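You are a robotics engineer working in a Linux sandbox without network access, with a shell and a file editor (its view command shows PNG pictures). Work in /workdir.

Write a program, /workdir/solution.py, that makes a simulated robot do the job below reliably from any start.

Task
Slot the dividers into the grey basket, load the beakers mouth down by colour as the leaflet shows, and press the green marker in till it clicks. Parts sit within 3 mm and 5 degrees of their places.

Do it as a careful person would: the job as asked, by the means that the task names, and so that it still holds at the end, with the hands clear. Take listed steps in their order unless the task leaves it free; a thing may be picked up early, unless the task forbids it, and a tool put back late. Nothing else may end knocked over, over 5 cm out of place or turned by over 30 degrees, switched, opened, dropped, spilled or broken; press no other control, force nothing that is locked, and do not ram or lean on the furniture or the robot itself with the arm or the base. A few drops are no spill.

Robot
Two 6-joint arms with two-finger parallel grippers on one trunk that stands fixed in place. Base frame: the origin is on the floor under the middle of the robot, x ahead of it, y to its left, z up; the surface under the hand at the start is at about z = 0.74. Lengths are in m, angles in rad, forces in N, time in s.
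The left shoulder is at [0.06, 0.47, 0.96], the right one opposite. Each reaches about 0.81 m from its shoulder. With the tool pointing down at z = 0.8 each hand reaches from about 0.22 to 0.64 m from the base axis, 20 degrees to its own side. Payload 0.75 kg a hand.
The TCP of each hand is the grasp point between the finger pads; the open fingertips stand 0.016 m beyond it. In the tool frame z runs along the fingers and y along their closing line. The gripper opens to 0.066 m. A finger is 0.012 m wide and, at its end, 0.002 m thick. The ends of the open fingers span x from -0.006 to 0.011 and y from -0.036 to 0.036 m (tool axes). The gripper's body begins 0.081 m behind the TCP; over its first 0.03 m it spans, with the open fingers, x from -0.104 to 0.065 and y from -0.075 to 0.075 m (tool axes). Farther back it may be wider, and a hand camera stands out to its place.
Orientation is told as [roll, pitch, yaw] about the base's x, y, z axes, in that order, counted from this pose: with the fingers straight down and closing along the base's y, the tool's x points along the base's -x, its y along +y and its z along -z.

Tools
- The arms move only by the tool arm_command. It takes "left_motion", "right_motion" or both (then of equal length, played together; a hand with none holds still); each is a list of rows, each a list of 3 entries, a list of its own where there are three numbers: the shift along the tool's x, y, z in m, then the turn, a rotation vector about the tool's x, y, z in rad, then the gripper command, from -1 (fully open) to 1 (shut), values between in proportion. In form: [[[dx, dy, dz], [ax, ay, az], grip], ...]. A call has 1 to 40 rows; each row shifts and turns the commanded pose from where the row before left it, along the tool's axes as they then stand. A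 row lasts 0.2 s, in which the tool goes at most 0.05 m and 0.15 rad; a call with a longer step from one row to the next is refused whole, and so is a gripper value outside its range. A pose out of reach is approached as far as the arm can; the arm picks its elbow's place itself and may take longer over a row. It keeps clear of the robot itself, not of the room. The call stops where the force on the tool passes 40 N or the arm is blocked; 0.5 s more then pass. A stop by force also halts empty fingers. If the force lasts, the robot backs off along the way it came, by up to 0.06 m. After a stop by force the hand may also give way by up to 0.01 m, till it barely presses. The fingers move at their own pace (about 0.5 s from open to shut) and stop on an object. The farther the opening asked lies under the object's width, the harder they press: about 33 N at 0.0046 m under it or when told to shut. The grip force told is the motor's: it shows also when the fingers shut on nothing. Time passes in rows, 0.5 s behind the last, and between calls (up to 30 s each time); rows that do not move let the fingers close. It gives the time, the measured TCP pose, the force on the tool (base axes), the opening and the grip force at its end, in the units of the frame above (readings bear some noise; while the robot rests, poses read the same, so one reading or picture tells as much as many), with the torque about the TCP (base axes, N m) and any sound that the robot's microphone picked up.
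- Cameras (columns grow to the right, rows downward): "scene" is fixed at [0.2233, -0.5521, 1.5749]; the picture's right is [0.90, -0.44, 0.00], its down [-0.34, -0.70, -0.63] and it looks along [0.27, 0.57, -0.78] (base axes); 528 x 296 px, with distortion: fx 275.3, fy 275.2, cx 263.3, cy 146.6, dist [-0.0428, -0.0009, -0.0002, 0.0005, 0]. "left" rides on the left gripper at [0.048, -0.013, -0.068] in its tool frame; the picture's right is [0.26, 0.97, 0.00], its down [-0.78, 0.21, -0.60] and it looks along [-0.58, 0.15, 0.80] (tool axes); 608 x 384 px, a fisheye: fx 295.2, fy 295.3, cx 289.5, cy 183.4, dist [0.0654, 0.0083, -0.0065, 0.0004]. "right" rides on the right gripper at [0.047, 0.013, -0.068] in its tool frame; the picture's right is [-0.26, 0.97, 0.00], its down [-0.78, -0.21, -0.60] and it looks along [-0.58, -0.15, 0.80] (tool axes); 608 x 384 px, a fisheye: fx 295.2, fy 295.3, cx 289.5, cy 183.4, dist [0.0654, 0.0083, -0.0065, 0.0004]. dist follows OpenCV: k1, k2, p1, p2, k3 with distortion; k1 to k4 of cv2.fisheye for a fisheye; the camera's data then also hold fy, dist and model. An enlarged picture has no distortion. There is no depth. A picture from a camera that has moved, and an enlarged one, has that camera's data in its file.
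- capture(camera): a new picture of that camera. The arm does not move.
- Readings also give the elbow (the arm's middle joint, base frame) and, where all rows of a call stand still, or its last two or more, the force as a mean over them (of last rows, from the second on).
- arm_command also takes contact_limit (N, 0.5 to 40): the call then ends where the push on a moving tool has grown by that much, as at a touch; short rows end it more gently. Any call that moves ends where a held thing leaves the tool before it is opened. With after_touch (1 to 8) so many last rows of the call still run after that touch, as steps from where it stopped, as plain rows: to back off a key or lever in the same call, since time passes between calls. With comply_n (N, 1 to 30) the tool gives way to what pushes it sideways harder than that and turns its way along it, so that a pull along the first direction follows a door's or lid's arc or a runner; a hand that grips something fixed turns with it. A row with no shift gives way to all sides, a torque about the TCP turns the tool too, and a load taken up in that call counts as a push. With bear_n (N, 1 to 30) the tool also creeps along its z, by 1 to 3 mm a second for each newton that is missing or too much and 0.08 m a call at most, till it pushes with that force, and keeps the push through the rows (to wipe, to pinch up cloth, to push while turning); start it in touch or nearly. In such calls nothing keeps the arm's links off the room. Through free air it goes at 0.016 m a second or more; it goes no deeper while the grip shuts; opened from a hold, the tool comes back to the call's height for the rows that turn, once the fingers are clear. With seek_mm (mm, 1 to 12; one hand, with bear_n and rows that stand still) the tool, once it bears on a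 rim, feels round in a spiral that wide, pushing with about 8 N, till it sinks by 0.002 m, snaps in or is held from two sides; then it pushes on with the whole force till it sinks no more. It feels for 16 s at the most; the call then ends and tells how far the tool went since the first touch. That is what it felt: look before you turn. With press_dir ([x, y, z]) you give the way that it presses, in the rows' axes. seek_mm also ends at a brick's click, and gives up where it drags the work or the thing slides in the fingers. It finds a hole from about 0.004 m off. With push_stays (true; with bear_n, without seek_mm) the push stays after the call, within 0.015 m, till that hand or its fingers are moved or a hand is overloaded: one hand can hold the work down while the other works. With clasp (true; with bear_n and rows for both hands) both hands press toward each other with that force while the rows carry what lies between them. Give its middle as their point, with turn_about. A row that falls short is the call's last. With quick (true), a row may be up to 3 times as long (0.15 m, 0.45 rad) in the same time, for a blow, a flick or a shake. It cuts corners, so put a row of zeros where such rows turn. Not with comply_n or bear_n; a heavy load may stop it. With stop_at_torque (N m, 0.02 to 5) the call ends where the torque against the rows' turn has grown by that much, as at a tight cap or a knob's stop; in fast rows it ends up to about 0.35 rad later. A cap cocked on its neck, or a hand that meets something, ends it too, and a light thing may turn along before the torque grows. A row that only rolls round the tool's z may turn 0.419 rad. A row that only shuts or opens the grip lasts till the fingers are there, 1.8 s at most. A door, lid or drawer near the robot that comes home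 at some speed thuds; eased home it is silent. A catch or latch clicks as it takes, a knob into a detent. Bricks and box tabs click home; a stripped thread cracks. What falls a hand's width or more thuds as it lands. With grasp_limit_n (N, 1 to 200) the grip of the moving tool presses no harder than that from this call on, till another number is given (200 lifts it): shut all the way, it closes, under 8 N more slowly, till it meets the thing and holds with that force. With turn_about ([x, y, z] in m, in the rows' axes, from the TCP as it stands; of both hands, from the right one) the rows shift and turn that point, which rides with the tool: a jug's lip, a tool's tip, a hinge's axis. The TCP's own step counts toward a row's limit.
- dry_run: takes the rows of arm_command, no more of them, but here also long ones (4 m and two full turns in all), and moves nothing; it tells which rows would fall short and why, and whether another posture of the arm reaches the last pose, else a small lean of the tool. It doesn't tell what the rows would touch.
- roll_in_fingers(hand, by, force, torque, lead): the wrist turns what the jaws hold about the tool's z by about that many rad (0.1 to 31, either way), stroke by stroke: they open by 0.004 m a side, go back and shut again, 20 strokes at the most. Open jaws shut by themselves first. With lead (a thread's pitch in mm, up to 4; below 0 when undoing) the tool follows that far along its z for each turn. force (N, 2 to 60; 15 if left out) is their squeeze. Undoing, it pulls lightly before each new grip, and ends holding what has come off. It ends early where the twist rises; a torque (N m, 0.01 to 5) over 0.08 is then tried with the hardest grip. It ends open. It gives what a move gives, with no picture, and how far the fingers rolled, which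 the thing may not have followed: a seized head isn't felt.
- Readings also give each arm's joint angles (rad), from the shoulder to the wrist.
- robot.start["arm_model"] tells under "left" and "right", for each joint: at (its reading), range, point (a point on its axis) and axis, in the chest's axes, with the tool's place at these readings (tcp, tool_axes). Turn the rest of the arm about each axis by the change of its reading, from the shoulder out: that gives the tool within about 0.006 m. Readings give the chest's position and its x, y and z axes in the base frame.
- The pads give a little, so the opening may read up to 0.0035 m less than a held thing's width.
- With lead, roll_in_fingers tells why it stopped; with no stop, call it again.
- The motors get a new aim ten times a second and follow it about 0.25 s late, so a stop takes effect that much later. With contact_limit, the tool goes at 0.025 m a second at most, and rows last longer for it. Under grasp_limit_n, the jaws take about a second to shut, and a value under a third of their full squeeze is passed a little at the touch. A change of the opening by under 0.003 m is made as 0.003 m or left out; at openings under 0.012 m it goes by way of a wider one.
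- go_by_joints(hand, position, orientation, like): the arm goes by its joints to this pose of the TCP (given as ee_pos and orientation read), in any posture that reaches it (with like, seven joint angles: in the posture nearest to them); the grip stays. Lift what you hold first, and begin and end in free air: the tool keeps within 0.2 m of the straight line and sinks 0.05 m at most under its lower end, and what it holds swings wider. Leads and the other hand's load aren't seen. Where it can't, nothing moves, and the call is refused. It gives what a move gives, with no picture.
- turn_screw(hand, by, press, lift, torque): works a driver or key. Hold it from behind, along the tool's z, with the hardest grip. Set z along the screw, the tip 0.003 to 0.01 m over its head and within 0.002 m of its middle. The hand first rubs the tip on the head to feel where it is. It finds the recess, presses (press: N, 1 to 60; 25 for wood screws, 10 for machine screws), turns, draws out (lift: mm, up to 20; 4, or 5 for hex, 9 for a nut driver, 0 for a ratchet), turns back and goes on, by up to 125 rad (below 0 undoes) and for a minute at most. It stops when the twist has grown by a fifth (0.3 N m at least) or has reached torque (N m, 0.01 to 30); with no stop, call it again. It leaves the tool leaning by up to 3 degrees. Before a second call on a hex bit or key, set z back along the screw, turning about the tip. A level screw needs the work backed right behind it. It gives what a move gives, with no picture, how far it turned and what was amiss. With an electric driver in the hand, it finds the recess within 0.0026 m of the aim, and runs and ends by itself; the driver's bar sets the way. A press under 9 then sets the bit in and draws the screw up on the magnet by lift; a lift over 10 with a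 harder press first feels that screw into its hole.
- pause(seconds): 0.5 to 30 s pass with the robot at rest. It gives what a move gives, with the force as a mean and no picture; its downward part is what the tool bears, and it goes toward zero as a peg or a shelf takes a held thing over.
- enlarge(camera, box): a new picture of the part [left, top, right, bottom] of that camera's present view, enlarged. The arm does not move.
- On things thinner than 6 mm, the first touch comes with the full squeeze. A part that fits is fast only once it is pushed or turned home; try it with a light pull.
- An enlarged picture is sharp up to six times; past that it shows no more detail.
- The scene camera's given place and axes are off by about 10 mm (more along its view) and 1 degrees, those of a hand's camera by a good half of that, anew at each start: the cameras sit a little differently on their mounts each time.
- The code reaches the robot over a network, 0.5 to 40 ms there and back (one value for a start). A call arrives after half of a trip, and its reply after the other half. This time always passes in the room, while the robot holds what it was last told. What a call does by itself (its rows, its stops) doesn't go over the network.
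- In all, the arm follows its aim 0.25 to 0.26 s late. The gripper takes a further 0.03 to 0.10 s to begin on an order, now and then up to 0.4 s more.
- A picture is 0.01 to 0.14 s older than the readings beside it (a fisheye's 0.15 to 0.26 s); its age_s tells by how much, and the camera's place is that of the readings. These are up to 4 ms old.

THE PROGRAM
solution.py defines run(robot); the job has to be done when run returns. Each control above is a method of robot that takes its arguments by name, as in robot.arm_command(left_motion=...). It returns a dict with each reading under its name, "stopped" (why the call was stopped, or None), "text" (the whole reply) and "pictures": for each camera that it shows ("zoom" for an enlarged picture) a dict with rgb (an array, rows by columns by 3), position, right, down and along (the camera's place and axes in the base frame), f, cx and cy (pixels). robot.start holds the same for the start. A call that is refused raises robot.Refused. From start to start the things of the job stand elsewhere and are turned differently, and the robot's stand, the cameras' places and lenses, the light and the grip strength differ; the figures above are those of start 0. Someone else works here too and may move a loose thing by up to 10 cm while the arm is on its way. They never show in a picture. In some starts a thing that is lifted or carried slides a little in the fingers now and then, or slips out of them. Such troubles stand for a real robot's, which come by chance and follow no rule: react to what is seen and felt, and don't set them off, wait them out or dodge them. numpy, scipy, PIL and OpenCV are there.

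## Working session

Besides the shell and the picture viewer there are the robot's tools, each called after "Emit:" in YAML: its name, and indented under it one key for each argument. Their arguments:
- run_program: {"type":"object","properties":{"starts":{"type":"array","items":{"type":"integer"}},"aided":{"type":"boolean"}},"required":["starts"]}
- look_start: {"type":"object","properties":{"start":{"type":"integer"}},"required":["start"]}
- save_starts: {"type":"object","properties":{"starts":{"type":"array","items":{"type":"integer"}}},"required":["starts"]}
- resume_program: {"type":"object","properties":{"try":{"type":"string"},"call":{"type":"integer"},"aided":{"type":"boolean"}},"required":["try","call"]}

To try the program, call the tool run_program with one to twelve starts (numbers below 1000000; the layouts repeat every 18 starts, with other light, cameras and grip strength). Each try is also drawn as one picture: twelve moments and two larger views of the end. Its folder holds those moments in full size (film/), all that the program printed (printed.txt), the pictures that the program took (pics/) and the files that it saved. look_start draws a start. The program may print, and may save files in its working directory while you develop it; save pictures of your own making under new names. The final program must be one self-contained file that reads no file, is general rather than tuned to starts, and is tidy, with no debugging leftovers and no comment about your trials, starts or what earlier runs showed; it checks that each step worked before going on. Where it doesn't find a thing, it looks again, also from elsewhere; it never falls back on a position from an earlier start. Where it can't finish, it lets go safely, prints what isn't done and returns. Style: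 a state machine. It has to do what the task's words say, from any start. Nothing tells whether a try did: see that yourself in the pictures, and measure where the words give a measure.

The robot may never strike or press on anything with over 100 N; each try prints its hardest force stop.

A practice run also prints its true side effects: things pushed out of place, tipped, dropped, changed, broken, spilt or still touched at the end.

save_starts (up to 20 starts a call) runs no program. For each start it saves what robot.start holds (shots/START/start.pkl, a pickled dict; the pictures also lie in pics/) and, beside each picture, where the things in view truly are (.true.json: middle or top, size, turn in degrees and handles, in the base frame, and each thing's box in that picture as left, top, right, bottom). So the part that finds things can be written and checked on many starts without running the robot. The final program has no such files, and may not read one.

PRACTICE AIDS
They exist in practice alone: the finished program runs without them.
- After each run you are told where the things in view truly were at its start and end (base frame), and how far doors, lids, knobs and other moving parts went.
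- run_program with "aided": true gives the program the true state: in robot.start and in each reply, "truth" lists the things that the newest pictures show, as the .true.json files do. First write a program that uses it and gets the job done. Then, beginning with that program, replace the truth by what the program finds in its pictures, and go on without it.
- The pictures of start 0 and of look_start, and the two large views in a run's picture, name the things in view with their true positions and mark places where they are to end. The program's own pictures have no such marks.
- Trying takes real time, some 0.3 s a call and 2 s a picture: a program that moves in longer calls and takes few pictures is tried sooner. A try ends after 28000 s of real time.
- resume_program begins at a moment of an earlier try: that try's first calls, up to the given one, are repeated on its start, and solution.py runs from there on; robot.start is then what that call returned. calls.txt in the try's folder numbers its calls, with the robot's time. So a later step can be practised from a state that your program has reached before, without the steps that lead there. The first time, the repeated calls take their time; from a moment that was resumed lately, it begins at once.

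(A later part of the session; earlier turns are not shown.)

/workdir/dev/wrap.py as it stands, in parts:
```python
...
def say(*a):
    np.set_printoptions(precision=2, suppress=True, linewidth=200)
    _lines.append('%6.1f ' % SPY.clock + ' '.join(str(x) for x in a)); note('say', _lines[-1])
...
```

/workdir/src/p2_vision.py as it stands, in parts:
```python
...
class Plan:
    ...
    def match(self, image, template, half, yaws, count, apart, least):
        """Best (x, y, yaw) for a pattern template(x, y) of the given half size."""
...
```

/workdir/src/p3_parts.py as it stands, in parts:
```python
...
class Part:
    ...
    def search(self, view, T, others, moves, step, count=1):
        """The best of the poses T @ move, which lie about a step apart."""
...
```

Emit:
run_program:
  starts: [0,1,2,3,5,9]
  aided: true

```text
start 0: the program ran to its end; ended at 1837 s after 1299 calls; force stops 0; side effects: none; picture: runs/018_start0/film.png
truly, at the start (base frame, m): grey beaker basket middle [0.461, 0.056, 0.766], turned -72.0 degrees; long black divider middle [0.462, 0.365, 0.768], turned -78.0 degrees; short white divider middle [0.512, 0.376, 0.768], turned 102.0 degrees; long black divider middle [0.563, 0.387, 0.768], turned -78.0 degrees; short white divider middle [0.614, 0.398, 0.768], turned 102.0 degrees; blue beaker middle [0.329, -0.161, 0.784], turned 108.0 degrees; blue beaker middle [0.449, -0.258, 0.784], turned 92.0 degrees; blue beaker middle [0.608, -0.335, 0.784], turned 83.0 degrees; yellow beaker middle [0.31, -0.247, 0.784], turned 84.0 degrees; yellow beaker middle [0.465, -0.341, 0.784], turned 103.0 degrees; yellow beaker middle [0.584, -0.146, 0.784], turned 106.0 degrees; red beaker middle [0.322, -0.337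, 0.784], turned 83.0 degrees; red beaker middle [0.418, -0.144, 0.784], turned 76.0 degrees; red beaker middle [0.576, -0.234, 0.784], turned 90.0 degrees; green marker middle [0.349, 0.337, 0.756], turned -118.0 degrees; marker block middle [0.349, 0.337, 0.747], turned -118.0 degrees
truly, at the end (base frame, m): grey beaker basket middle [0.445, 0.073, 0.766], turned -72.0 degrees; long black divider middle [0.425, 0.067, 0.768], turned -73.0 degrees; short white divider middle [0.446, 0.114, 0.768], turned -162.0 degrees; long black divider middle [0.492, 0.088, 0.768], turned -73.0 degrees; short white divider middle [0.47, 0.041, 0.768], turned -162.0 degrees; blue beaker middle [0.548, 0.027, 0.79], turned 136.0 degrees; blue beaker middle [0.524, 0.099, 0.79], turned 134.0 degrees; blue beaker middle [0.502, 0.17, 0.79], turned 156.0 degrees; yellow beaker middle [0.435, 0.149, 0.79], turned 137.0 degrees; yellow beaker middle [0.48, 0.005, 0.79], turned 132.0 degrees; yellow beaker middle [0.458, 0.077, 0.79], turned 123.0 degrees; red beaker middle [0.414, -0.015, 0.79], turned 112.0 degrees; red beaker middle [0.391, 0.057, 0.79], turned 94.0 degrees; red beaker middle [0.368, 0.128, 0.79], turned 130.0 degrees; green marker middle [0.34, 0.04, 0.795], turned -115.0 degrees; marker block middle [0.349, 0.337, 0.747], turned -118.0 degrees
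set: the blue beaker has left the left hand
press: the basket is not where it was
press: the basket is not where it was
press: the basket is not where it was
press: the basket is not where it was
press: the basket is not where it was
press: the basket is not where it was

start 1: the program ran to its end; ended at 1382 s after 997 calls; force stops 0; side effects: none; picture: runs/018_start1/film.png
truly, at the start (base frame, m): grey beaker basket middle [0.478, 0.018, 0.766], turned 82.0 degrees; long black divider middle [0.454, 0.346, 0.768], turned -97.0 degrees; short white divider middle [0.506, 0.34, 0.768], turned 83.0 degrees; long black divider middle [0.558, 0.334, 0.768], turned -97.0 degrees; short white divider middle [0.609, 0.328, 0.768], turned 83.0 degrees; blue beaker middle [0.39, -0.197, 0.784], turned 83.0 degrees; blue beaker middle [0.54, -0.296, 0.784], turned 101.0 degrees; blue beaker middle [0.728, -0.345, 0.784], turned 103.0 degrees; yellow beaker middle [0.421, -0.283, 0.784], turned 116.0 degrees; yellow beaker middle [0.571, -0.39, 0.784], turned 109.0 degrees; yellow beaker middle [0.632, -0.209, 0.784], turned 65.0 degrees; red beaker middle [0.39, -0.381, 0.784], turned 93.0 degrees; red beaker middle [0.536, -0.174, 0.784], turned 68.0 degrees; red beaker middle [0.631, -0.293, 0.784], turned 94.0 degrees; green marker middle [0.352, 0.251, 0.756], turned -51.0 degrees; marker block middle [0.352, 0.251, 0.747], turned -51.0 degrees
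truly, at the end (base frame, m): grey beaker basket middle [0.448, 0.049, 0.766], turned 105.0 degrees; long black divider middle [0.402, 0.037, 0.768], turned -75.0 degrees; short white divider middle [0.427, 0.082, 0.768], turned -165.0 degrees; long black divider middle [0.47, 0.054, 0.768], turned -75.0 degrees; short white divider middle [0.446, 0.01, 0.768], turned -166.0 degrees; blue beaker middle [0.389, -0.045, 0.79], turned 87.0 degrees; blue beaker middle [0.369, 0.028, 0.79], turned 138.0 degrees; blue beaker middle [0.349, 0.1, 0.79], turned 178.0 degrees; yellow beaker middle [0.456, -0.026, 0.79], turned 142.0 degrees; yellow beaker middle [0.436, 0.046, 0.79], turned 158.0 degrees; yellow beaker middle [0.418, 0.119, 0.79], turned 110.0 degrees; red beaker middle [0.523, -0.008, 0.79], turned 141.0 degrees; red beaker middle [0.504, 0.064, 0.79], turned 49.0 degrees; red beaker middle [0.485, 0.135, 0.79], turned 109.0 degrees; green marker middle [0.555, 0.077, 0.795], turned -179.0 degrees; black filter handle middle [0.4, 0.65, 0.765], turned -90.0 degrees
not done: a green marker is not in its place

start 2: the program ran to its end; ended at 2600 s after 1850 calls; force stops 0; side effects: none; picture: runs/018_start2/film.png
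truly, at the start (base frame, m): grey beaker basket middle [0.463, 0.072, 0.766], turned -12.0 degrees; long black divider middle [0.468, 0.375, 0.768], turned -98.0 degrees; short white divider middle [0.519, 0.368, 0.768], turned 82.0 degrees; long black divider middle [0.571, 0.361, 0.768], turned -98.0 degrees; short white divider middle [0.622, 0.354, 0.768], turned 82.0 degrees; blue beaker middle [0.324, -0.151, 0.784], turned 68.0 degrees; blue beaker middle [0.463, -0.245, 0.784], turned 58.0 degrees; blue beaker middle [0.668, -0.354, 0.784], turned 114.0 degrees; yellow beaker middle [0.343, -0.236, 0.784], turned 84.0 degrees; yellow beaker middle [0.484, -0.375, 0.784], turned 100.0 degrees; yellow beaker middle [0.578, -0.131, 0.784], turned 84.0 degrees; red beaker middle [0.346, -0.371, 0.784], turned 122.0 degrees; red beaker middle [0.444, -0.152, 0.784], turned 89.0 degrees; red beaker middle [0.562, -0.271, 0.784], turned 112.0 degrees; green marker middle [0.365, 0.322, 0.756], turned -79.0 degrees; marker block middle [0.365, 0.322, 0.747], turned -79.0 degrees
truly, at the end (base frame, m): grey beaker basket middle [0.458, 0.077, 0.766], turned -12.0 degrees; long black divider middle [0.468, 0.124, 0.768], turned -12.0 degrees; short white divider middle [0.424, 0.097, 0.768], turned 78.0 degrees; long black divider middle [0.453, 0.055, 0.768], turned -12.0 degrees; short white divider middle [0.497, 0.082, 0.768], turned 78.0 degrees; blue beaker middle [0.548, 0.143, 0.79], turned 36.0 degrees; blue beaker middle [0.475, 0.159, 0.79], turned 112.0 degrees; blue beaker middle [0.403, 0.174, 0.79], turned 169.0 degrees; yellow beaker middle [0.535, 0.074, 0.79], turned 95.0 degrees; yellow beaker middle [0.388, 0.104, 0.79], turned 144.0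 degrees; yellow beaker middle [0.461, 0.089, 0.79], turned 105.0 degrees; red beaker middle [0.374, 0.037, 0.79], turned 145.0 degrees; red beaker middle [0.447, 0.021, 0.79], turned 99.0 degrees; red beaker middle [0.52, 0.006, 0.79], turned 134.0 degrees; green marker middle [0.435, -0.03, 0.795], turned 32.0 degrees; marker block middle [0.366, 0.322, 0.747], turned -79.0 degrees
press: the basket is not where it was
press: the basket is not where it was
llow(path, **options):
           ~~~~~~~~~~~^^^^^^^^^^^^^^^^^
  File "solution.py", line 1180, in follow
    if not self._send(rows[first:first + 40], **options):
           ~~~~~~~~~~^^^^^^^^^^^^^^^^^^^^^^^^^^^^^^^^^^^
  File "solution.py", line 1141, in _send
    self._take(self.robot.arm_command(**{self.side + '_motion': rows}, **options))
               ~~~~~~~~~~~~~~~~~~~~~~^^^^^^^^^^^^^^^^^^^^^^^^^^^^^^^^^^^^^^^^^^^^
  File "solution.py", line 2414, in call
    if s.clock > 2600: raise RuntimeError('too long')
                       ^^^^^^^^^^^^^^^^^^^^^^^^^^^^^^
RuntimeError: too long

start 3: the program ran to its end; ended at 1576 s after 1141 calls; force stops 0; side effects: none; picture: runs/018_start3/film.png
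truly, at the start (base frame, m): grey beaker basket middle [0.482, 0.007, 0.766], turned 54.0 degrees; long black divider middle [0.454, 0.299, 0.768], turned -72.0 degrees; short white divider middle [0.503, 0.315, 0.768], turned 108.0 degrees; long black divider middle [0.553, 0.331, 0.768], turned -72.0 degrees; short white divider middle [0.602, 0.347, 0.768], turned 108.0 degrees; blue beaker middle [0.394, -0.22, 0.784], turned 100.0 degrees; blue beaker middle [0.499, -0.283, 0.784], turned 103.0 degrees; blue beaker middle [0.566, -0.375, 0.784], turned 103.0 degrees; yellow beaker middle [0.367, -0.303, 0.784], turned 89.0 degrees; yellow beaker middle [0.483, -0.415, 0.784], turned 86.0 degrees; yellow beaker middle [0.605, -0.206, 0.784], turned 94.0 degrees; red beaker middle [0.341, -0.426, 0.784], turned 78.0 degrees; red beaker middle [0.481, -0.205, 0.784], turned 90.0 degrees; red beaker middle [0.593, -0.291, 0.784], turned 95.0 degrees; green marker middle [0.295, 0.247, 0.756], turned -102.0 degrees; marker block middle [0.295, 0.247, 0.747], turned -102.0 degrees
truly, at the end (base frame, m): grey beaker basket middle [0.42, 0.083, 0.766], turned 67.0 degrees; short white divider middle [0.423, 0.123, 0.768], turned 157.0 degrees; long black divider middle [0.441, 0.074, 0.768], turned -113.0 degrees; short white divider middle [0.394, 0.053, 0.768], turned 157.0 degrees; blue beaker middle [0.371, 0.185, 0.79], turned 154.0 degrees; blue beaker middle [0.343, 0.115, 0.79], turned 158.0 degrees; yellow beaker middle [0.379, 0.018, 0.79], turned 77.0 degrees; yellow beaker middle [0.437, 0.157, 0.79], turned 109.0 degrees; yellow beaker middle [0.407, 0.086, 0.79], turned 126.0 degrees; red beaker middle [0.502, 0.13, 0.79], turned 160.0 degrees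; red beaker middle [0.444, -0.007, 0.79], turned 78.0 degrees; red beaker middle [0.473, 0.061, 0.79], turned 151.0 degrees; green marker middle [0.302, 0.247, 0.756], turned -104.0 degrees; black filter handle middle [0.35, 0.65, 0.765], turned -90.0 degrees; steel baffle middle [0.515, 0.581, 0.749], turned -90.0 degrees; handle block middle [0.35, 0.65, 0.747], turned -90.0 degrees
slot: the right arm was stopped on its way
press: the green marker cannot be put down as it is held
not done: a green marker is not in its place

start 5: the program ran to its end; ended at 2259 s after 1667 calls; force stops 0; side effects: none; picture: runs/018_start5/film.png
truly, at the start (base frame, m): grey beaker basket middle [0.499, 0.048, 0.766], turned -171.0 degrees; long black divider middle [0.494, 0.383, 0.768], turned -112.0 degrees; short white divider middle [0.542, 0.363, 0.768], turned 68.0 degrees; long black divider middle [0.59, 0.344, 0.768], turned -112.0 degrees; short white divider middle [0.638, 0.324, 0.768], turned 68.0 degrees; blue beaker middle [0.366, -0.167, 0.784], turned 83.0 degrees; blue beaker middle [0.471, -0.239, 0.784], turned 87.0 degrees; blue beaker middle [0.583, -0.379, 0.784], turned 70.0 degrees; yellow beaker middle [0.337, -0.253, 0.784], turned 76.0 degrees; yellow beaker middle [0.465, -0.377, 0.784], turned 84.0 degrees; yellow beaker middle [0.571, -0.167, 0.784], turned 90.0 degrees; red beaker middle [0.386, -0.352, 0.784], turned 82.0 degrees; red beaker middle [0.467, -0.156, 0.784], turned 116.0 degrees; red beaker middle [0.683, -0.25, 0.784], turned 105.0 degrees; green marker middle [0.307, 0.18, 0.756], turned -94.0 degrees; marker block middle [0.307, 0.18, 0.747], turned -94.0 degrees
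truly, at the end (base frame, m): grey beaker basket middle [0.482, 0.086, 0.766], turned -171.0 degrees; long black divider middle [0.478, 0.108, 0.768], turned -171.0 degrees; short white divider middle [0.447, 0.067, 0.768], turned -81.0 degrees; long black divider middle [0.489, 0.039, 0.768], turned -171.0 degrees; short white divider middle [0.521, 0.079, 0.768], turned -81.0 degrees; blue beaker middle [0.568, 0.016, 0.79], turned 92.0 degrees; blue beaker middle [0.42, -0.007, 0.79], turned 107.0 degrees; blue beaker middle [0.493, 0.005, 0.79], turned 102.0 degrees; yellow beaker middle [0.557, 0.085, 0.79], turned 129.0 degrees; yellow beaker middle [0.484, 0.072, 0.79], turned 159.0 degrees; yellow beaker middle [0.409, 0.063, 0.79], turned 121.0 degrees; red beaker middle [0.546, 0.154, 0.79], turned 144.0 degrees; red beaker middle [0.474, 0.142, 0.79], turned 170.0 degrees; red beaker middle [0.397, 0.131, 0.79], turned 145.0 degrees; green marker middle [0.465, 0.195, 0.794], turned -100.0 degrees; steel baffle middle [0.515, 0.631, 0.749], turned -90.0 degrees

start 9: the program ran to its end; ended at 934 s after 619 calls; force stops 0; side effects: none; picture: runs/018_start9/film.png
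truly, at the start (base frame, m): grey beaker basket middle [0.529, 0.044, 0.766], turned 161.0 degrees; long black divider middle [0.546, 0.354, 0.768], turned -82.0 degrees; short white divider middle [0.597, 0.361, 0.768], turned 98.0 degrees; long black divider middle [0.648, 0.369, 0.768], turned -82.0 degrees; short white divider middle [0.7, 0.376, 0.768], turned 98.0 degrees; blue beaker middle [0.362, -0.162, 0.784], turned 106.0 degrees; blue beaker middle [0.525, -0.247, 0.784], turned 119.0 degrees; blue beaker middle [0.693, -0.323, 0.784], turned 87.0 degrees; yellow beaker middle [0.403, -0.246, 0.784], turned 83.0 degrees; yellow beaker middle [0.551, -0.364, 0.784], turned 106.0 degrees; yellow beaker middle [0.627, -0.173, 0.784], turned 93.0 degrees; red beaker middle [0.429, -0.389, 0.784], turned 97.0 degrees; red beaker middle [0.531, -0.155, 0.784], turned 90.0 degrees; red beaker middle [0.749, -0.197, 0.784], turned 93.0 degrees; green marker middle [0.442, 0.291, 0.756], turned -111.0 degrees; marker block middle [0.442, 0.291, 0.747], turned -111.0 degrees
truly, at the end (base frame, m): grey beaker basket middle [0.491, 0.073, 0.766], turned -177.0 degrees; long black divider middle [0.489, 0.096, 0.768], turned 3.0 degrees; short white divider middle [0.595, 0.361, 0.768], turned 98.0 degrees; long black divider middle [0.493, 0.026, 0.768], turned 3.0 degrees; short white divider middle [0.696, 0.375, 0.768], turned 98.0 degrees; blue beaker middle [0.362, -0.162, 0.784], turned 106.0 degrees; blue beaker middle [0.525, -0.247, 0.784], turned 119.0 degrees; blue beaker middle [0.693, -0.323, 0.784], turned 87.0 degrees; yellow beaker middle [0.403, -0.246, 0.784], turned 83.0 degrees; yellow beaker middle [0.551, -0.364, 0.784], turned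 106.0 degrees; yellow beaker middle [0.627, -0.173, 0.784], turned 93.0 degrees; red beaker middle [0.429, -0.389, 0.784], turned 97.0 degrees; red beaker middle [0.531, -0.155, 0.784], turned 90.0 degrees; red beaker middle [0.749, -0.197, 0.784], turned 93.0 degrees; green marker middle [0.442, 0.291, 0.756], turned -111.0 degrees; marker block middle [0.442, 0.291, 0.747], turned -111.0 degrees
not done: a white divider is not in its place
not done: a white divider is not in its place
not done: a blue beaker is not in its place
not done: a blue beaker is not in its place
not done: a blue beaker is not in its place
not done: a yellow beaker is not in its place
not done: a yellow beaker is not in its place
not done: a yellow beaker is not in its place
not done: a red beaker is not in its place
not done: a red beaker is not in its place
not done: a red beaker is not in its place
not done: a green marker is not in its place
```

```bash
cd /workdir && cat > dev/sum.py <<'EOF'
import sys,re,glob
for run in sys.argv[1:]:
  for d in sorted(glob.glob(f'/workdir/runs/{run}*')):
    out=[];cur=None;ins=0
    for l in open(d+'/say.txt'):
        l=re.sub(r'\s+',' ',l).replace('[ ','[').replace(' ]',']').strip(); w=l.split()
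        if len(w)<2 or not re.match(r'[\d.]+$',w[0]): continue
        t=int(float(w[0]))
        if w[1]=='move':
            n={'black':'K','white':'W','blue':'b','yellow':'y','red':'r','green':'M','basket':'B'}[w[3]]
            out.append(' %s%s%s%d'%('' if 'final' in w or n=='B' else '^' if 'cell' in w else '~',n,w[2][0].upper(),round(float(w[-1])*57.3))); ins=0
        elif w[1]=='in': ins+=1
        elif w[1]=='placed':
            m=re.search(r'\[([\d.]+)',l); out.append('%s%s%s'%('x%d'%ins if ins>1 else '','=%.1f'%float(m[1]) if m else '','!' if m and w[-1]=='False' else ''))
        elif w[1]=='TROUBLE': out.append(' <%d %s>'%(t,' '.join(w[2:]).replace('the ','')[:34]))
        elif w[1]=='gone': out.append(' (%d gone %s)'%(t,w[2]))
        elif w[1] in('SCAN','INSPECT','FINISH'): out.append(' %s@%d'%(w[1][:2],t))
        elif 'heard' in l and 'snap' not in l: out.append(' (%d %s)'%(t,re.search(r'heard: ([\w, ]+)',l)[1]))
        elif w[1] in('wall','TRUTH'): out.append(' '+l)
    s=''.join(out); s=re.sub(r'( \S+)(\1){2,}',lambda m:m[1]+'*%d'%(len(m[0])//len(m[1])),s)
    print(d.split('/')[-1],s[:1100]); print()
EOF
python3 dev/sum.py 018
```

```text
018_start0  SC@134 BL0 KL3=1.1 KL0=1.1 WL6=1.3 WL0=1.3 ~bR0 bL6=1.2 ~bR0 bL9 <665 blue beaker has left left hand> bL29=1.6 bL9=1.7 ~yR0 yL6=1.1 yR17=0.5 yR26=0.8 rR3=0.6 rR14=1.1 rR23=2.9! rL0=0.5 IN@1204 bL9=0.6 yL0=0.7 IN@1321 bL23=1.4 bL0=1.4 IN@1446 bL0=0.7 IN@1510 ML0 <1564 basket is not where it was> <1599 basket is not where it was> <1635 basket is not where it was> <1668 basket is not where it was> <1703 basket is not where it was> <1737 basket is not where it was>x2=0.4 IN@1818 FI@1831 1836.6 wall 1022

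018_start1  SC@130 BR0 KL14=0.9 KL0=0.5 WL14=1.2 WL0=1.4 BL0 BL0 bR6=2.9! bL0=0.9 bR0=1.6 bR26=0.6 yR6=1.4 yR14=0.9 yR29=2.9! yL0=0.8 ^rR32=1.7! rL9=0.8 rR17=0.8 rR32=1.1 IN@1244 ML-20=0.0 IN@1345 SC@1358 FI@1379 1382.2 wall 746

018_start2  SC@129 KL3=3.1! KL3=3.2! KL0=0.9 KL0=1.3 WL3=1.1 WL-3=0.7 ~bR0 bL3=1.1 ^bR11=0.7! bL0=0.1 bL26=1.4 ~yR0 yL14=1.4 yR29=1.3 yR20=1.2 rR20=1.7 rR14=1.7 rR6=1.4 IN@1255 bL6=1.1 IN@1328 bL6=1.1 IN@1404 bL6=0.6 IN@1473 bL6=0.9 IN@1545 bL6=0.9 yL14=1.0 IN@1668 bL6=0.9 IN@1739 bL6=1.2 IN@1806 bL6=1.1 IN@1875 bL6=0.5 IN@1943 bL6=1.9 IN@2020 bL6=0.9 IN@2087 bL6=1.0 IN@2160 ML-14 <2224 basket is not where it was> <2262 basket is not where it was>=0.0 IN@2331 SC@2344 MR6 (2381 gone green) SC@2381 MR6 (2419 gone green) SC@2419 MR6 (2456 gone green) SC@2456 MR6 (2494 gone green) SC@2494 MR6 (2531 gone green) SC@2531 MR6 (2569 gone green) SC@2569 MR6 2600.3 wall 1364

018_start3  SC@129 BR0 KL11=0.8 KL0 <306 right arm was stopped on its way>=0.8 WL9=1.3 WL0=1.5 BL0 ^bR3=1.2! bL0=0.8 bR3=0.7 bR20=0.8 ^yR6=0.6! yL0=1.2 yR6=0.1 yR23=1.2 ~rR0 rL9=1.8 rR9=1.4 rR26=1.0 IN@1310 yL0=0.2 rL0=0.6 IN@1437 ML14 <1536 green marker cannot be put down as> FI@1547 1576.3 wall 860

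018_start5  SC@133 BL0 KL11=2.2 KL0=0.9 WL11=1.2 WL0=1.1 bL34=1.8 bR20=1.0 bR6=0.7 ~yR0 yL17=2.7! yL17=0.9 ~yR0 yL6=1.3 yR17=1.6 ~rR0 rL6=2.0 ~rR0 rL0=1.4 rR29 SC@1191 rR29 SC@1205 rR29=1.9 IN@1267 rL6=0.3 IN@1355 bR34=0.0 SC@1420 bR34=0.0 SC@1483 bR34=0.0 SC@1544 bR34=0.0 SC@1600 bR34=0.0 SC@1656 bR34=0.0 SC@1728 bR34=0.0 SC@1787 bR34=2.2! bR34=0.0 SC@1902 bR34=0.0 SC@1963 bR34=0.0 SC@2022 IN@2029 bR20=1.7 yL6=1.4 IN@2154 ML0=1.0 IN@2238 FI@2252 2258.6 wall 1220

018_start9  SC@122 BL0 KL17=2.6! KL17=2.4! KL17=2.3! KL17=2.0 KL0=1.4 WL17 SC@553 WL17 SC@576 WL17 SC@599 WL17 SC@622 WL17 SC@645 WL17 SC@667 WL17 SC@690 WL17 SC@713 WL17 SC@736 WL17 SC@758 WL17 SC@780 WL17 SC@803 WL17 SC@825 WL17 SC@848 WL17 SC@871 WL17 SC@893 WL17 SC@916 FI@928 933.6 wall 541
```

```bash
cd /workdir; ls; wc -l src/*.py; python3 dev/sum.py 018
```

```text
build.sh
dev
pics
runs
shots
solution.py
src
start0
   148 src/p1_geometry.py
   375 src/p2_vision.py
   441 src/p3_parts.py
   408 src/p4_arm.py
   284 src/p5_plan.py
   350 src/p6_scene.py
   387 src/p7_job.py
  2393 total
018_start0  SC@134 BL0 KL3=1.1 KL0=1.1 WL6=1.3 WL0=1.3 ~bR0 bL6=1.2 ~bR0 bL9 <665 blue beaker has left left hand> bL29=1.6 bL9=1.7 ~yR0 yL6=1.1 yR17=0.5 yR26=0.8 rR3=0.6 rR14=1.1 rR23=2.9! rL0=0.5 IN@1204 bL9=0.6 yL0=0.7 IN@1321 bL23=1.4 bL0=1.4 IN@1446 bL0=0.7 IN@1510 ML0 <1564 basket is not where it was> <1599 basket is not where it was> <1635 basket is not where it was> <1668 basket is not where it was> <1703 basket is not where it was> <1737 basket is not where it was>x2=0.4 IN@1818 FI@1831 1836.6 wall 1022

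018_start1  SC@130 BR0 KL14=0.9 KL0=0.5 WL14=1.2 WL0=1.4 BL0 BL0 bR6=2.9! bL0=0.9 bR0=1.6 bR26=0.6 yR6=1.4 yR14=0.9 yR29=2.9! yL0=0.8 ^rR32=1.7! rL9=0.8 rR17=0.8 rR32=1.1 IN@1244 ML-20=0.0 IN@1345 SC@1358 FI@1379 1382.2 wall 746

018_start2  SC@129 KL3=3.1! KL3=3.2! KL0=0.9 KL0=1.3 WL3=1.1 WL-3=0.7 ~bR0 bL3=1.1 ^bR11=0.7! bL0=0.1 bL26=1.4 ~yR0 yL14=1.4 yR29=1.3 yR20=1.2 rR20=1.7 rR14=1.7 rR6=1.4 IN@1255 bL6=1.1 IN@1328 bL6=1.1 IN@1404 bL6=0.6 IN@1473 bL6=0.9 IN@1545 bL6=0.9 yL14=1.0 IN@1668 bL6=0.9 IN@1739 bL6=1.2 IN@1806 bL6=1.1 IN@1875 bL6=0.5 IN@1943 bL6=1.9 IN@2020 bL6=0.9 IN@2087 bL6=1.0 IN@2160 ML-14 <2224 basket is not where it was> <2262 basket is not where it was>=0.0 IN@2331 SC@2344 MR6 (2381 gone green) SC@2381 MR6 (2419 gone green) SC@2419 MR6 (2456 gone green) SC@2456 MR6 (2494 gone green) SC@2494 MR6 (2531 gone green) SC@2531 MR6 (2569 gone green) SC@2569 MR6 2600.3 wall 1364

018_start3  SC@129 BR0 KL11=0.8 KL0 <306 right arm was stopped on its way>=0.8 WL9=1.3 WL0=1.5 BL0 ^bR3=1.2! bL0=0.8 bR3=0.7 bR20=0.8 ^yR6=0.6! yL0=1.2 yR6=0.1 yR23=1.2 ~rR0 rL9=1.8 rR9=1.4 rR26=1.0 IN@1310 yL0=0.2 rL0=0.6 IN@1437 ML14 <1536 green marker cannot be put down as> FI@1547 1576.3 wall 860

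018_start5  SC@133 BL0 KL11=2.2 KL0=0.9 WL11=1.2 WL0=1.1 bL34=1.8 bR20=1.0 bR6=0.7 ~yR0 yL17=2.7! yL17=0.9 ~yR0 yL6=1.3 yR17=1.6 ~rR0 rL6=2.0 ~rR0 rL0=1.4 rR29 SC@1191 rR29 SC@1205 rR29=1.9 IN@1267 rL6=0.3 IN@1355 bR34=0.0 SC@1420 bR34=0.0 SC@1483 bR34=0.0 SC@1544 bR34=0.0 SC@1600 bR34=0.0 SC@1656 bR34=0.0 SC@1728 bR34=0.0 SC@1787 bR34=2.2! bR34=0.0 SC@1902 bR34=0.0 SC@1963 bR34=0.0 SC@2022 IN@2029 bR20=1.7 yL6=1.4 IN@2154 ML0=1.0 IN@2238 FI@2252 2258.6 wall 1220

018_start9  SC@122 BL0 KL17=2.6! KL17=2.4! KL17=2.3! KL17=2.0 KL0=1.4 WL17 SC@553 WL17 SC@576 WL17 SC@599 WL17 SC@622 WL17 SC@645 WL17 SC@667 WL17 SC@690 WL17 SC@713 WL17 SC@736 WL17 SC@758 WL17 SC@780 WL17 SC@803 WL17 SC@825 WL17 SC@848 WL17 SC@871 WL17 SC@893 WL17 SC@916 FI@928 933.6 wall 541
```

```bash
cd /workdir; cat src/p7*.py
```

```text
# ----------------------------------------------------------------------------------------------
# The job
# ----------------------------------------------------------------------------------------------

HOVER = TALLEST + 0.035
ALONG_PADS = np.array([1, 0, 1, 0, 1, 0])
ACROSS_PADS = np.array([0, 1, 0, 1, 0, 1])
MOST_TROUBLES = 40
MOST_DRAGS = 6
MOST_CARRIES = 8


class State(enum.Enum):
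    CALIBRATE = 'calibrate'
    SCAN = 'scan'
    CHOOSE = 'choose'
    PICK = 'pick'
    DRAG = 'drag'
    SLOT = 'slot'
    SET = 'set_down'
    PRESS = 'press'
    CHECK = 'check'
    INSPECT = 'inspect'
    RECOVER = 'recover'
    FINISH = 'finish'
    DONE = 'done'


CARRY = {Basket: State.DRAG, Divider: State.SLOT, Beaker: State.SET, Marker: State.PRESS}


class Job:
    """The state machine: each state is a method that gives the next state, and any trouble leads to RECOVER."""

    def __init__(self, robot):
        self.robot, self.scene = robot, Scene(robot)
        self.planner = Planner(self.scene)
        self.move, self.inspected, self.counts = None, False, collections.Counter()
        self.last_seen = SCAN_SPOTS[0]

    def run(self):
        state = State.CALIBRATE
        while state is not State.DONE:
            say(state.name)
            try:
                state = getattr(self, state.value)()
            except (Trouble, self.robot.Refused) as trouble:
                say('TROUBLE', trouble)
                print(f'{state.name.lower()}: {trouble}')
                self.counts['troubles'] += 1
                if state is State.FINISH:
                    state = State.DONE
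                else:
                    state = State.RECOVER if self.counts['troubles'] < MOST_TROUBLES else State.FINISH
        for seat in self.empty_seats():
            print(f'not done: a {seat.name} is not in its place')

    def seated(self, part):
        return not self.scene.is_held(part) and any(seat.holds(part, self.scene.basket) for seat in SEATS)

    def empty_seats(self):
        things = [part for part in self.scene.things if not self.scene.is_held(part)]
        return [seat for seat in SEATS if not any(seat.holds(part, self.scene.basket) for part in things)]

    # -- Finding and choosing -------------------------------------------------------------------

    def calibrate(self):
        self.counts['calibrations'] += 1
        if self.counts['calibrations'] > 4:
            return State.FINISH
        self.scene.calibrate()
        self.scene.find_front()
        return State.SCAN

    def scan(self):
        self.counts['scans'] += 1
        self.scene.scan(self.last_seen, (0.0, 0.8, -0.8, 1.4)[(self.counts['scans'] - 1) % 4])
        return State.CHOOSE

    def choose(self):
        scene, empty = self.scene, self.empty_seats()
        before_marker = len(empty) == 1 and not scene.is_held(self.move.part)
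        if (not empty or before_marker) and not self.inspected:
            return State.INSPECT
        if not empty:
            return State.FINISH
        name, holder = empty[0].name, next((arm for arm in scene.arms if arm.holds), None)
        seats = [seat for seat in empty if seat.name == name]
        parts = [part for part in scene.named(name) if not self.seated(part)]
        if len(parts) < len(seats) and self.counts['scans'] < 4 and not holder:
            return State.SCAN
        self.counts['scans'] = 0
        self.move = self.planner.move_on(holder, empty) if holder else None
        if self.move:
            return CARRY[type(self.move.part)]
        stage = [seat for seat in empty if ('divider' in seat.name) == ('divider' in name)]
        if self.counts['drags'] < MOST_DRAGS:
            self.move = self.planner.basket_move(stage, 1.0 if self.counts['drags'] < 3 else 2.0)
        if parts and not holder and not self.move:
            self.move = self.planner.next_move(parts, seats)
        if not self.move or self.counts[name] > MOST_CARRIES * sum(seat.name == name for seat in SEATS):
            return State.FINISH
        say('move', self.move.arm.side, self.move.part.name, 'from', self.move.start[:3, 3] * 1e3, 'to', self.move.end[:3, 3] * 1e3, 'final' if self.move.final else 'cell' if self.move.seat else '', 'tilt %.2f' % np.arcsin(self.move.grasp[0, 2]))
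        return State.PICK

    # -- Taking ---------------------------------------------------------------------------------

    def confirm(self, arm, part):
        """Looks at a part from above it, and tells whether it is about where it was."""
        scene = self.scene
        view = scene.look(arm)
        if isinstance(part, Round):
            scene.review(view)
            there = part in scene.things and scene.sight(scene.look(arm, part.corners(0.012)), part)
        elif scene.on_stand(part) and scene.stand_has_moved(view):
            scene.forget_stand()
            return False
        elif scene.on_stand(part) or scene.sight_basket(view):
            there = part is scene.basket or part.coloured(view, scene.parts)[1] > 0.6
        else:
            scene.find_basket(arm)
            return False
        if not there and part in scene.things:
            inside = scene.in_basket(part)
            scene.things.remove(part)
            if inside:
                scene.review(scene.find_basket(arm))
        return there

    def pick(self):
        scene, move = self.scene, self.move
        arm, part, planned = move.arm, move.part, move.part.T
        self.last_seen = part.place
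        self.counts[part.name] += 1
        scene.park(scene.other(arm))
        arm.set_gap(move.opening)
        goal = move.start @ move.grasp
        scene.travel(arm, goal, HOVER - apply(goal, PINCH)[2])
        if not self.confirm(arm, part):
            return State.CHOOSE
        pinch = apply(goal, PINCH)
        way = apply(part.T @ inverse(planned), pinch) - pinch
        if np.linalg.norm(way) > 0.008:
            return State.CHOOSE
        start = shift(way) @ about(pinch, turn(yaw_of(part.T @ inverse(planned)))) @ move.start
        goal = start @ move.grasp
        arm.hoist(goal, 0.03)
        arm.settle(arm.above(goal, 0.03), level=0.002, height=0.006, tries=3)
        arm.hoist(goal, 0, 0.01)
        if not arm.settle(goal) and np.linalg.norm(arm.miss(goal)[:3]) > 0.005:
            raise Trouble(f'the {arm.side} hand cannot get round the {part.name}')
        arm.set_gap(0, part.squeeze)
        say('  gap', arm.gap * 1e3, arm.miss(goal) * 1e3)
        if not max(move.width - 0.005, 0.0012) < arm.gap < move.width + 0.004:
            raise Trouble(f'the {arm.side} hand has missed the {part.name}')
        if part is not scene.basket:
            miss = pose_vector(inverse(arm.tool) @ goal)
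            arm.bear(part, arm.tool @ small_pose(miss * ALONG_PADS) @ inverse(move.grasp))
            part.origin, self.inspected = start, False
            arm.hoist(goal, 0.025, 0.007, free=False)
        return CARRY[type(part)]

    # -- Carrying and putting -------------------------------------------------------------------

    def drag(self):
        """Slides the basket, which the hand holds by a wall, to where its seats are in better reach."""
        scene, move = self.scene, self.move
        arm, grasp = move.arm, inverse(scene.basket.T) @ move.arm.tool
        self.counts['drags'] += 1
        try:
            arm.line(move.end @ grasp, 0.004, free=False)
            arm.relax()
        finally:
            scene.shift_base(scene.basket, levelled(arm.tool @ inverse(grasp)))
        arm.set_gap(move.opening)
        scene.find_basket(arm)
        return State.CHOOSE

    def goal(self):
        """The tool's pose that has the held part at its destination."""
        move = self.move
        move.end = self.planner.berth(move.arm, self.scene.basket.T @ move.seat.T if move.seat else move.end, move.end)
        if move.end is None:
            raise Trouble(f'the {move.part.name} cannot be put down as it is held')
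        return move.end @ inverse(move.arm.hold)

    def feet(self):
        return apply(self.move.arm.hold, self.move.part.feet)

    def look_down(self):
        """A picture from the carrying hand. The basket is placed anew by it, or else by one from the watching hand."""
        scene, arm = self.scene, self.move.arm
        view, trust = scene.look(arm), 0.0 if isinstance(self.move.part, Beaker) else 1.0
        if self.move.seat and not scene.sight_basket(view, trust) and not scene.sight_basket(scene.look(scene.other(arm)), trust):
            raise Trouble('the basket is not where it was')
        return view

    def bring(self):
        """Carries the part to above its destination, and has the other hand watch if that is in the basket."""
        scene, move = self.scene, self.move
        watcher, goal = scene.other(move.arm), self.goal()
        scene.park(watcher)
        scene.travel(move.arm, goal, TALLEST + 0.02 - apply(goal, self.feet())[:, 2].min())
        if isinstance(move.part, Divider):
            scene.aim_across(watcher, move.end @ shift(0.045 * UP), 0.6)
        elif move.seat:
            scene.aim(watcher, (move.end[:3, 3] + scene.basket.place) / 2 + 0.04 * UP, 0.34, 0, 0.2)
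        return self.look_down()

    def measure_load(self, view):
        if not self.scene.sight_load(view, self.move.arm, ALONG_PADS + ACROSS_PADS):
            raise Trouble(f'the {self.move.part.name} is not to be made out in the hand')

    def come_to(self, height, level):
        """Brings the part's feet to some height straight above their place."""
        arm, goal = self.move.arm, self.goal()
        arm.line(arm.above(goal, arm.tool[2, 3] - goal[2, 3]))
        arm.hoist(goal, height, 0.01)
        arm.settle(arm.above(goal, height), self.feet(), level)

    def let_go(self):
        arm, part = self.move.arm, self.move.part
        if not isinstance(part, Beaker):
            arm.relax()
        arm.set_gap(part.opening)
        part.T, part.handled, part.unfinished = self.move.end, True, not self.move.final
        return State.CHECK

    def side_view(self):
        """A picture of the part and the basket from the hand that does not carry."""
        scene = self.scene
        view = scene.look(scene.other(self.move.arm), np.vstack([self.move.part.corners(0.01), scene.basket.corners()]))
        if not scene.sight_basket(view, 0):
            raise Trouble('the basket is not where it was')
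        return view

    def watch(self):
        """Measures how the divider has slid or tipped in the fingers; gives the height of its higher end over its place."""
        arm = self.move.arm
        if not self.scene.sight_load(self.side_view(), arm, ALONG_PADS):
            raise Trouble('the divider is not to be made out in the hand')
        heights = apply(inverse(self.move.end) @ arm.load.T, arm.load.feet)
        say('  feet', heights.ravel() * 1e3)
        return heights[:, 2].max()

    def slot(self):
        """Slots the divider into its grooves, with the other hand's camera watching from the side."""
        arm, entry = self.move.arm, RIM - FLOOR + 0.005
        self.bring()
        self.watch()
        for _ in range(4):
            self.come_to(entry + 0.002, 0.0015)
            self.look_down()
            self.watch()
            goal, middle = self.goal(), self.feet().mean(0)
            arm.settle(arm.above(goal, entry), self.feet(), 0.0005)
            arm.lower(arm.above(goal, entry - 0.018), middle, 0.005)
            say('  in', arm.miss(goal, middle) * 1e3)
            if self.watch() < entry - 0.014:
                arm.lower(goal, middle)
                arm.push(goal, 4.0, middle)
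                say('  down', arm.miss(goal, middle) * 1e3)
                if self.watch() < 0.0015:
                    return self.let_go()
            arm.hoist(goal, entry + 0.012, 0.007, free=False)
            self.watch()
        raise Trouble('the divider does not go into its grooves')

    def set_down(self):
        """Stands the beaker in its cell, or on the table for the other hand."""
        scene, move, arm = self.scene, self.move, self.move.arm
        view = self.bring()
        self.measure_load(view)
        scene.review(view)
        if scene.occupant(move.end, move.part):
            raise Trouble('something stands where the beaker is to go')
        self.come_to(0.06, 0.002)
        self.measure_load(self.look_down())
        self.come_to(0.012, 0.0015)
        goal, foot = arm.above(self.goal(), 0.0015), self.feet()[0]
        arm.line(goal, 0.004)
        arm.settle(goal, [foot], 0.0005, 0.0012)
        say('  down', arm.miss(goal, foot) * 1e3)
        if arm.miss(goal, foot)[2] < -0.008:
            raise Trouble('the beaker does not get down to the floor')
        return self.let_go()

    def press(self):
        """Sets the marker's pin in the socket and presses till it clicks."""
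        scene, arm, marker = self.scene, self.move.arm, self.move.part
        self.bring()
        self.measure_load(scene.look(arm, marker.corners(0.012)))
        for _ in range(3):
            self.come_to(PIN_LENGTH + 0.006, 0.0015)
            self.look_down()
            self.measure_load(scene.look(arm, marker.corners(0.012)))
            goal, pin = self.goal(), self.feet()[0]
            arm.settle(arm.above(goal, PIN_LENGTH + 0.003), [pin], 0.0005)
            arm.lower(arm.above(goal, 0.005), pin, 0.003, most=0.006)
            say('  in', arm.miss(goal, pin) * 1e3)
            if -arm.miss(goal, pin)[2] < PIN_LENGTH - 0.0015:
                arm.sounds.clear()
                for force in (10, 16, 21, 26, 31, 35):
                    arm.push(arm.above(goal, 0.002), force, apply(arm.hold, marker.middle))
                    say('  push', force, arm.miss(goal, pin) * 1e3, arm.reply[arm.side + '_ft_force'])
                    if arm.sounds:
                        return self.let_go()
                arm.relax()
            arm.hoist(goal, PIN_LENGTH + 0.012, 0.005, free=False)
        raise Trouble('the marker does not click')

    # -- Checking -------------------------------------------------------------------------------

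    def check(self):
        """Draws the hand back and looks where the part has come to rest."""
        scene, arm, part = self.scene, self.move.arm, self.move.part
        self.last_seen = part.place
        arm.hoist(arm.tool, HOVER - apply(arm.tool, PINCH)[2], 0.01)
        if isinstance(part, Divider):
            view = self.side_view()
            part.T, fit = part.locate_held(view, scene.parts, 0.0006)
            say('  seated %.2f %d' % (fit.match, fit.count))
            note('part', part.name, part.T, part.T, view.pose)
            if not part.good(fit):
                scene.things.remove(part)
        else:
            scene.park(scene.other(arm))
            scene.aim(arm, apply(part.T, part.middle), 0.26, 0, -0.2)
            view = scene.look(arm)
            if self.move.seat and not scene.sight_basket(view, 0.5):
                view = scene.find_basket(arm)
            if not scene.sight(view, part):
                scene.things.remove(part)
            scene.review(view)
        say('placed', part.name, self.move.seat and np.array(self.move.seat.error(part, scene.basket)) * 1e3, self.seated(part))
        return State.CHOOSE

    def inspect(self):
        """Looks over the whole load from both sides."""
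        scene = self.scene
        for arm in scene.arms:
            view = scene.find_basket(arm)
            scene.review(view)
            for part in list(filter(scene.in_basket, scene.things)):
                if isinstance(part, Beaker) and part.coloured(view, scene.parts)[0] > 0.9:
                    scene.sight(view, part)
        self.inspected = True
        return State.CHOOSE

    def recover(self):
        """Gets the hands clear, and looks again at what a hand had to do with."""
        scene = self.scene
        for arm in scene.arms:
            arm.wait()
            if arm.load and not arm.holds:
                self.last_seen = arm.load.place
                scene.things.remove(arm.load)
                arm.load = None
            if not arm.load and arm.grip == 1:
                arm.set_gap(min(arm.gap + 0.016, OPEN_GAP))
            scene.rise(arm)
        if scene.front is None:
            return State.CALIBRATE
        scene.review(scene.find_basket(next(arm for arm in scene.arms if not arm.load)))
        return State.CHOOSE

    def finish(self):
        """Puts back what a hand still holds, and takes both hands away."""
        scene = self.scene
        for arm in scene.arms:
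            if arm.holds:
                goal = arm.load.origin @ inverse(arm.hold)
                scene.park(scene.other(arm))
                scene.travel(arm, goal, 0.02)
                arm.settle(arm.above(goal, 0.02))
                arm.lower(arm.above(goal, 0))
                arm.relax()
                arm.set_gap(arm.load.opening)
        for arm in scene.arms:
            scene.park(arm)
        return State.DONE


def run(robot):
    Job(robot).run()
```

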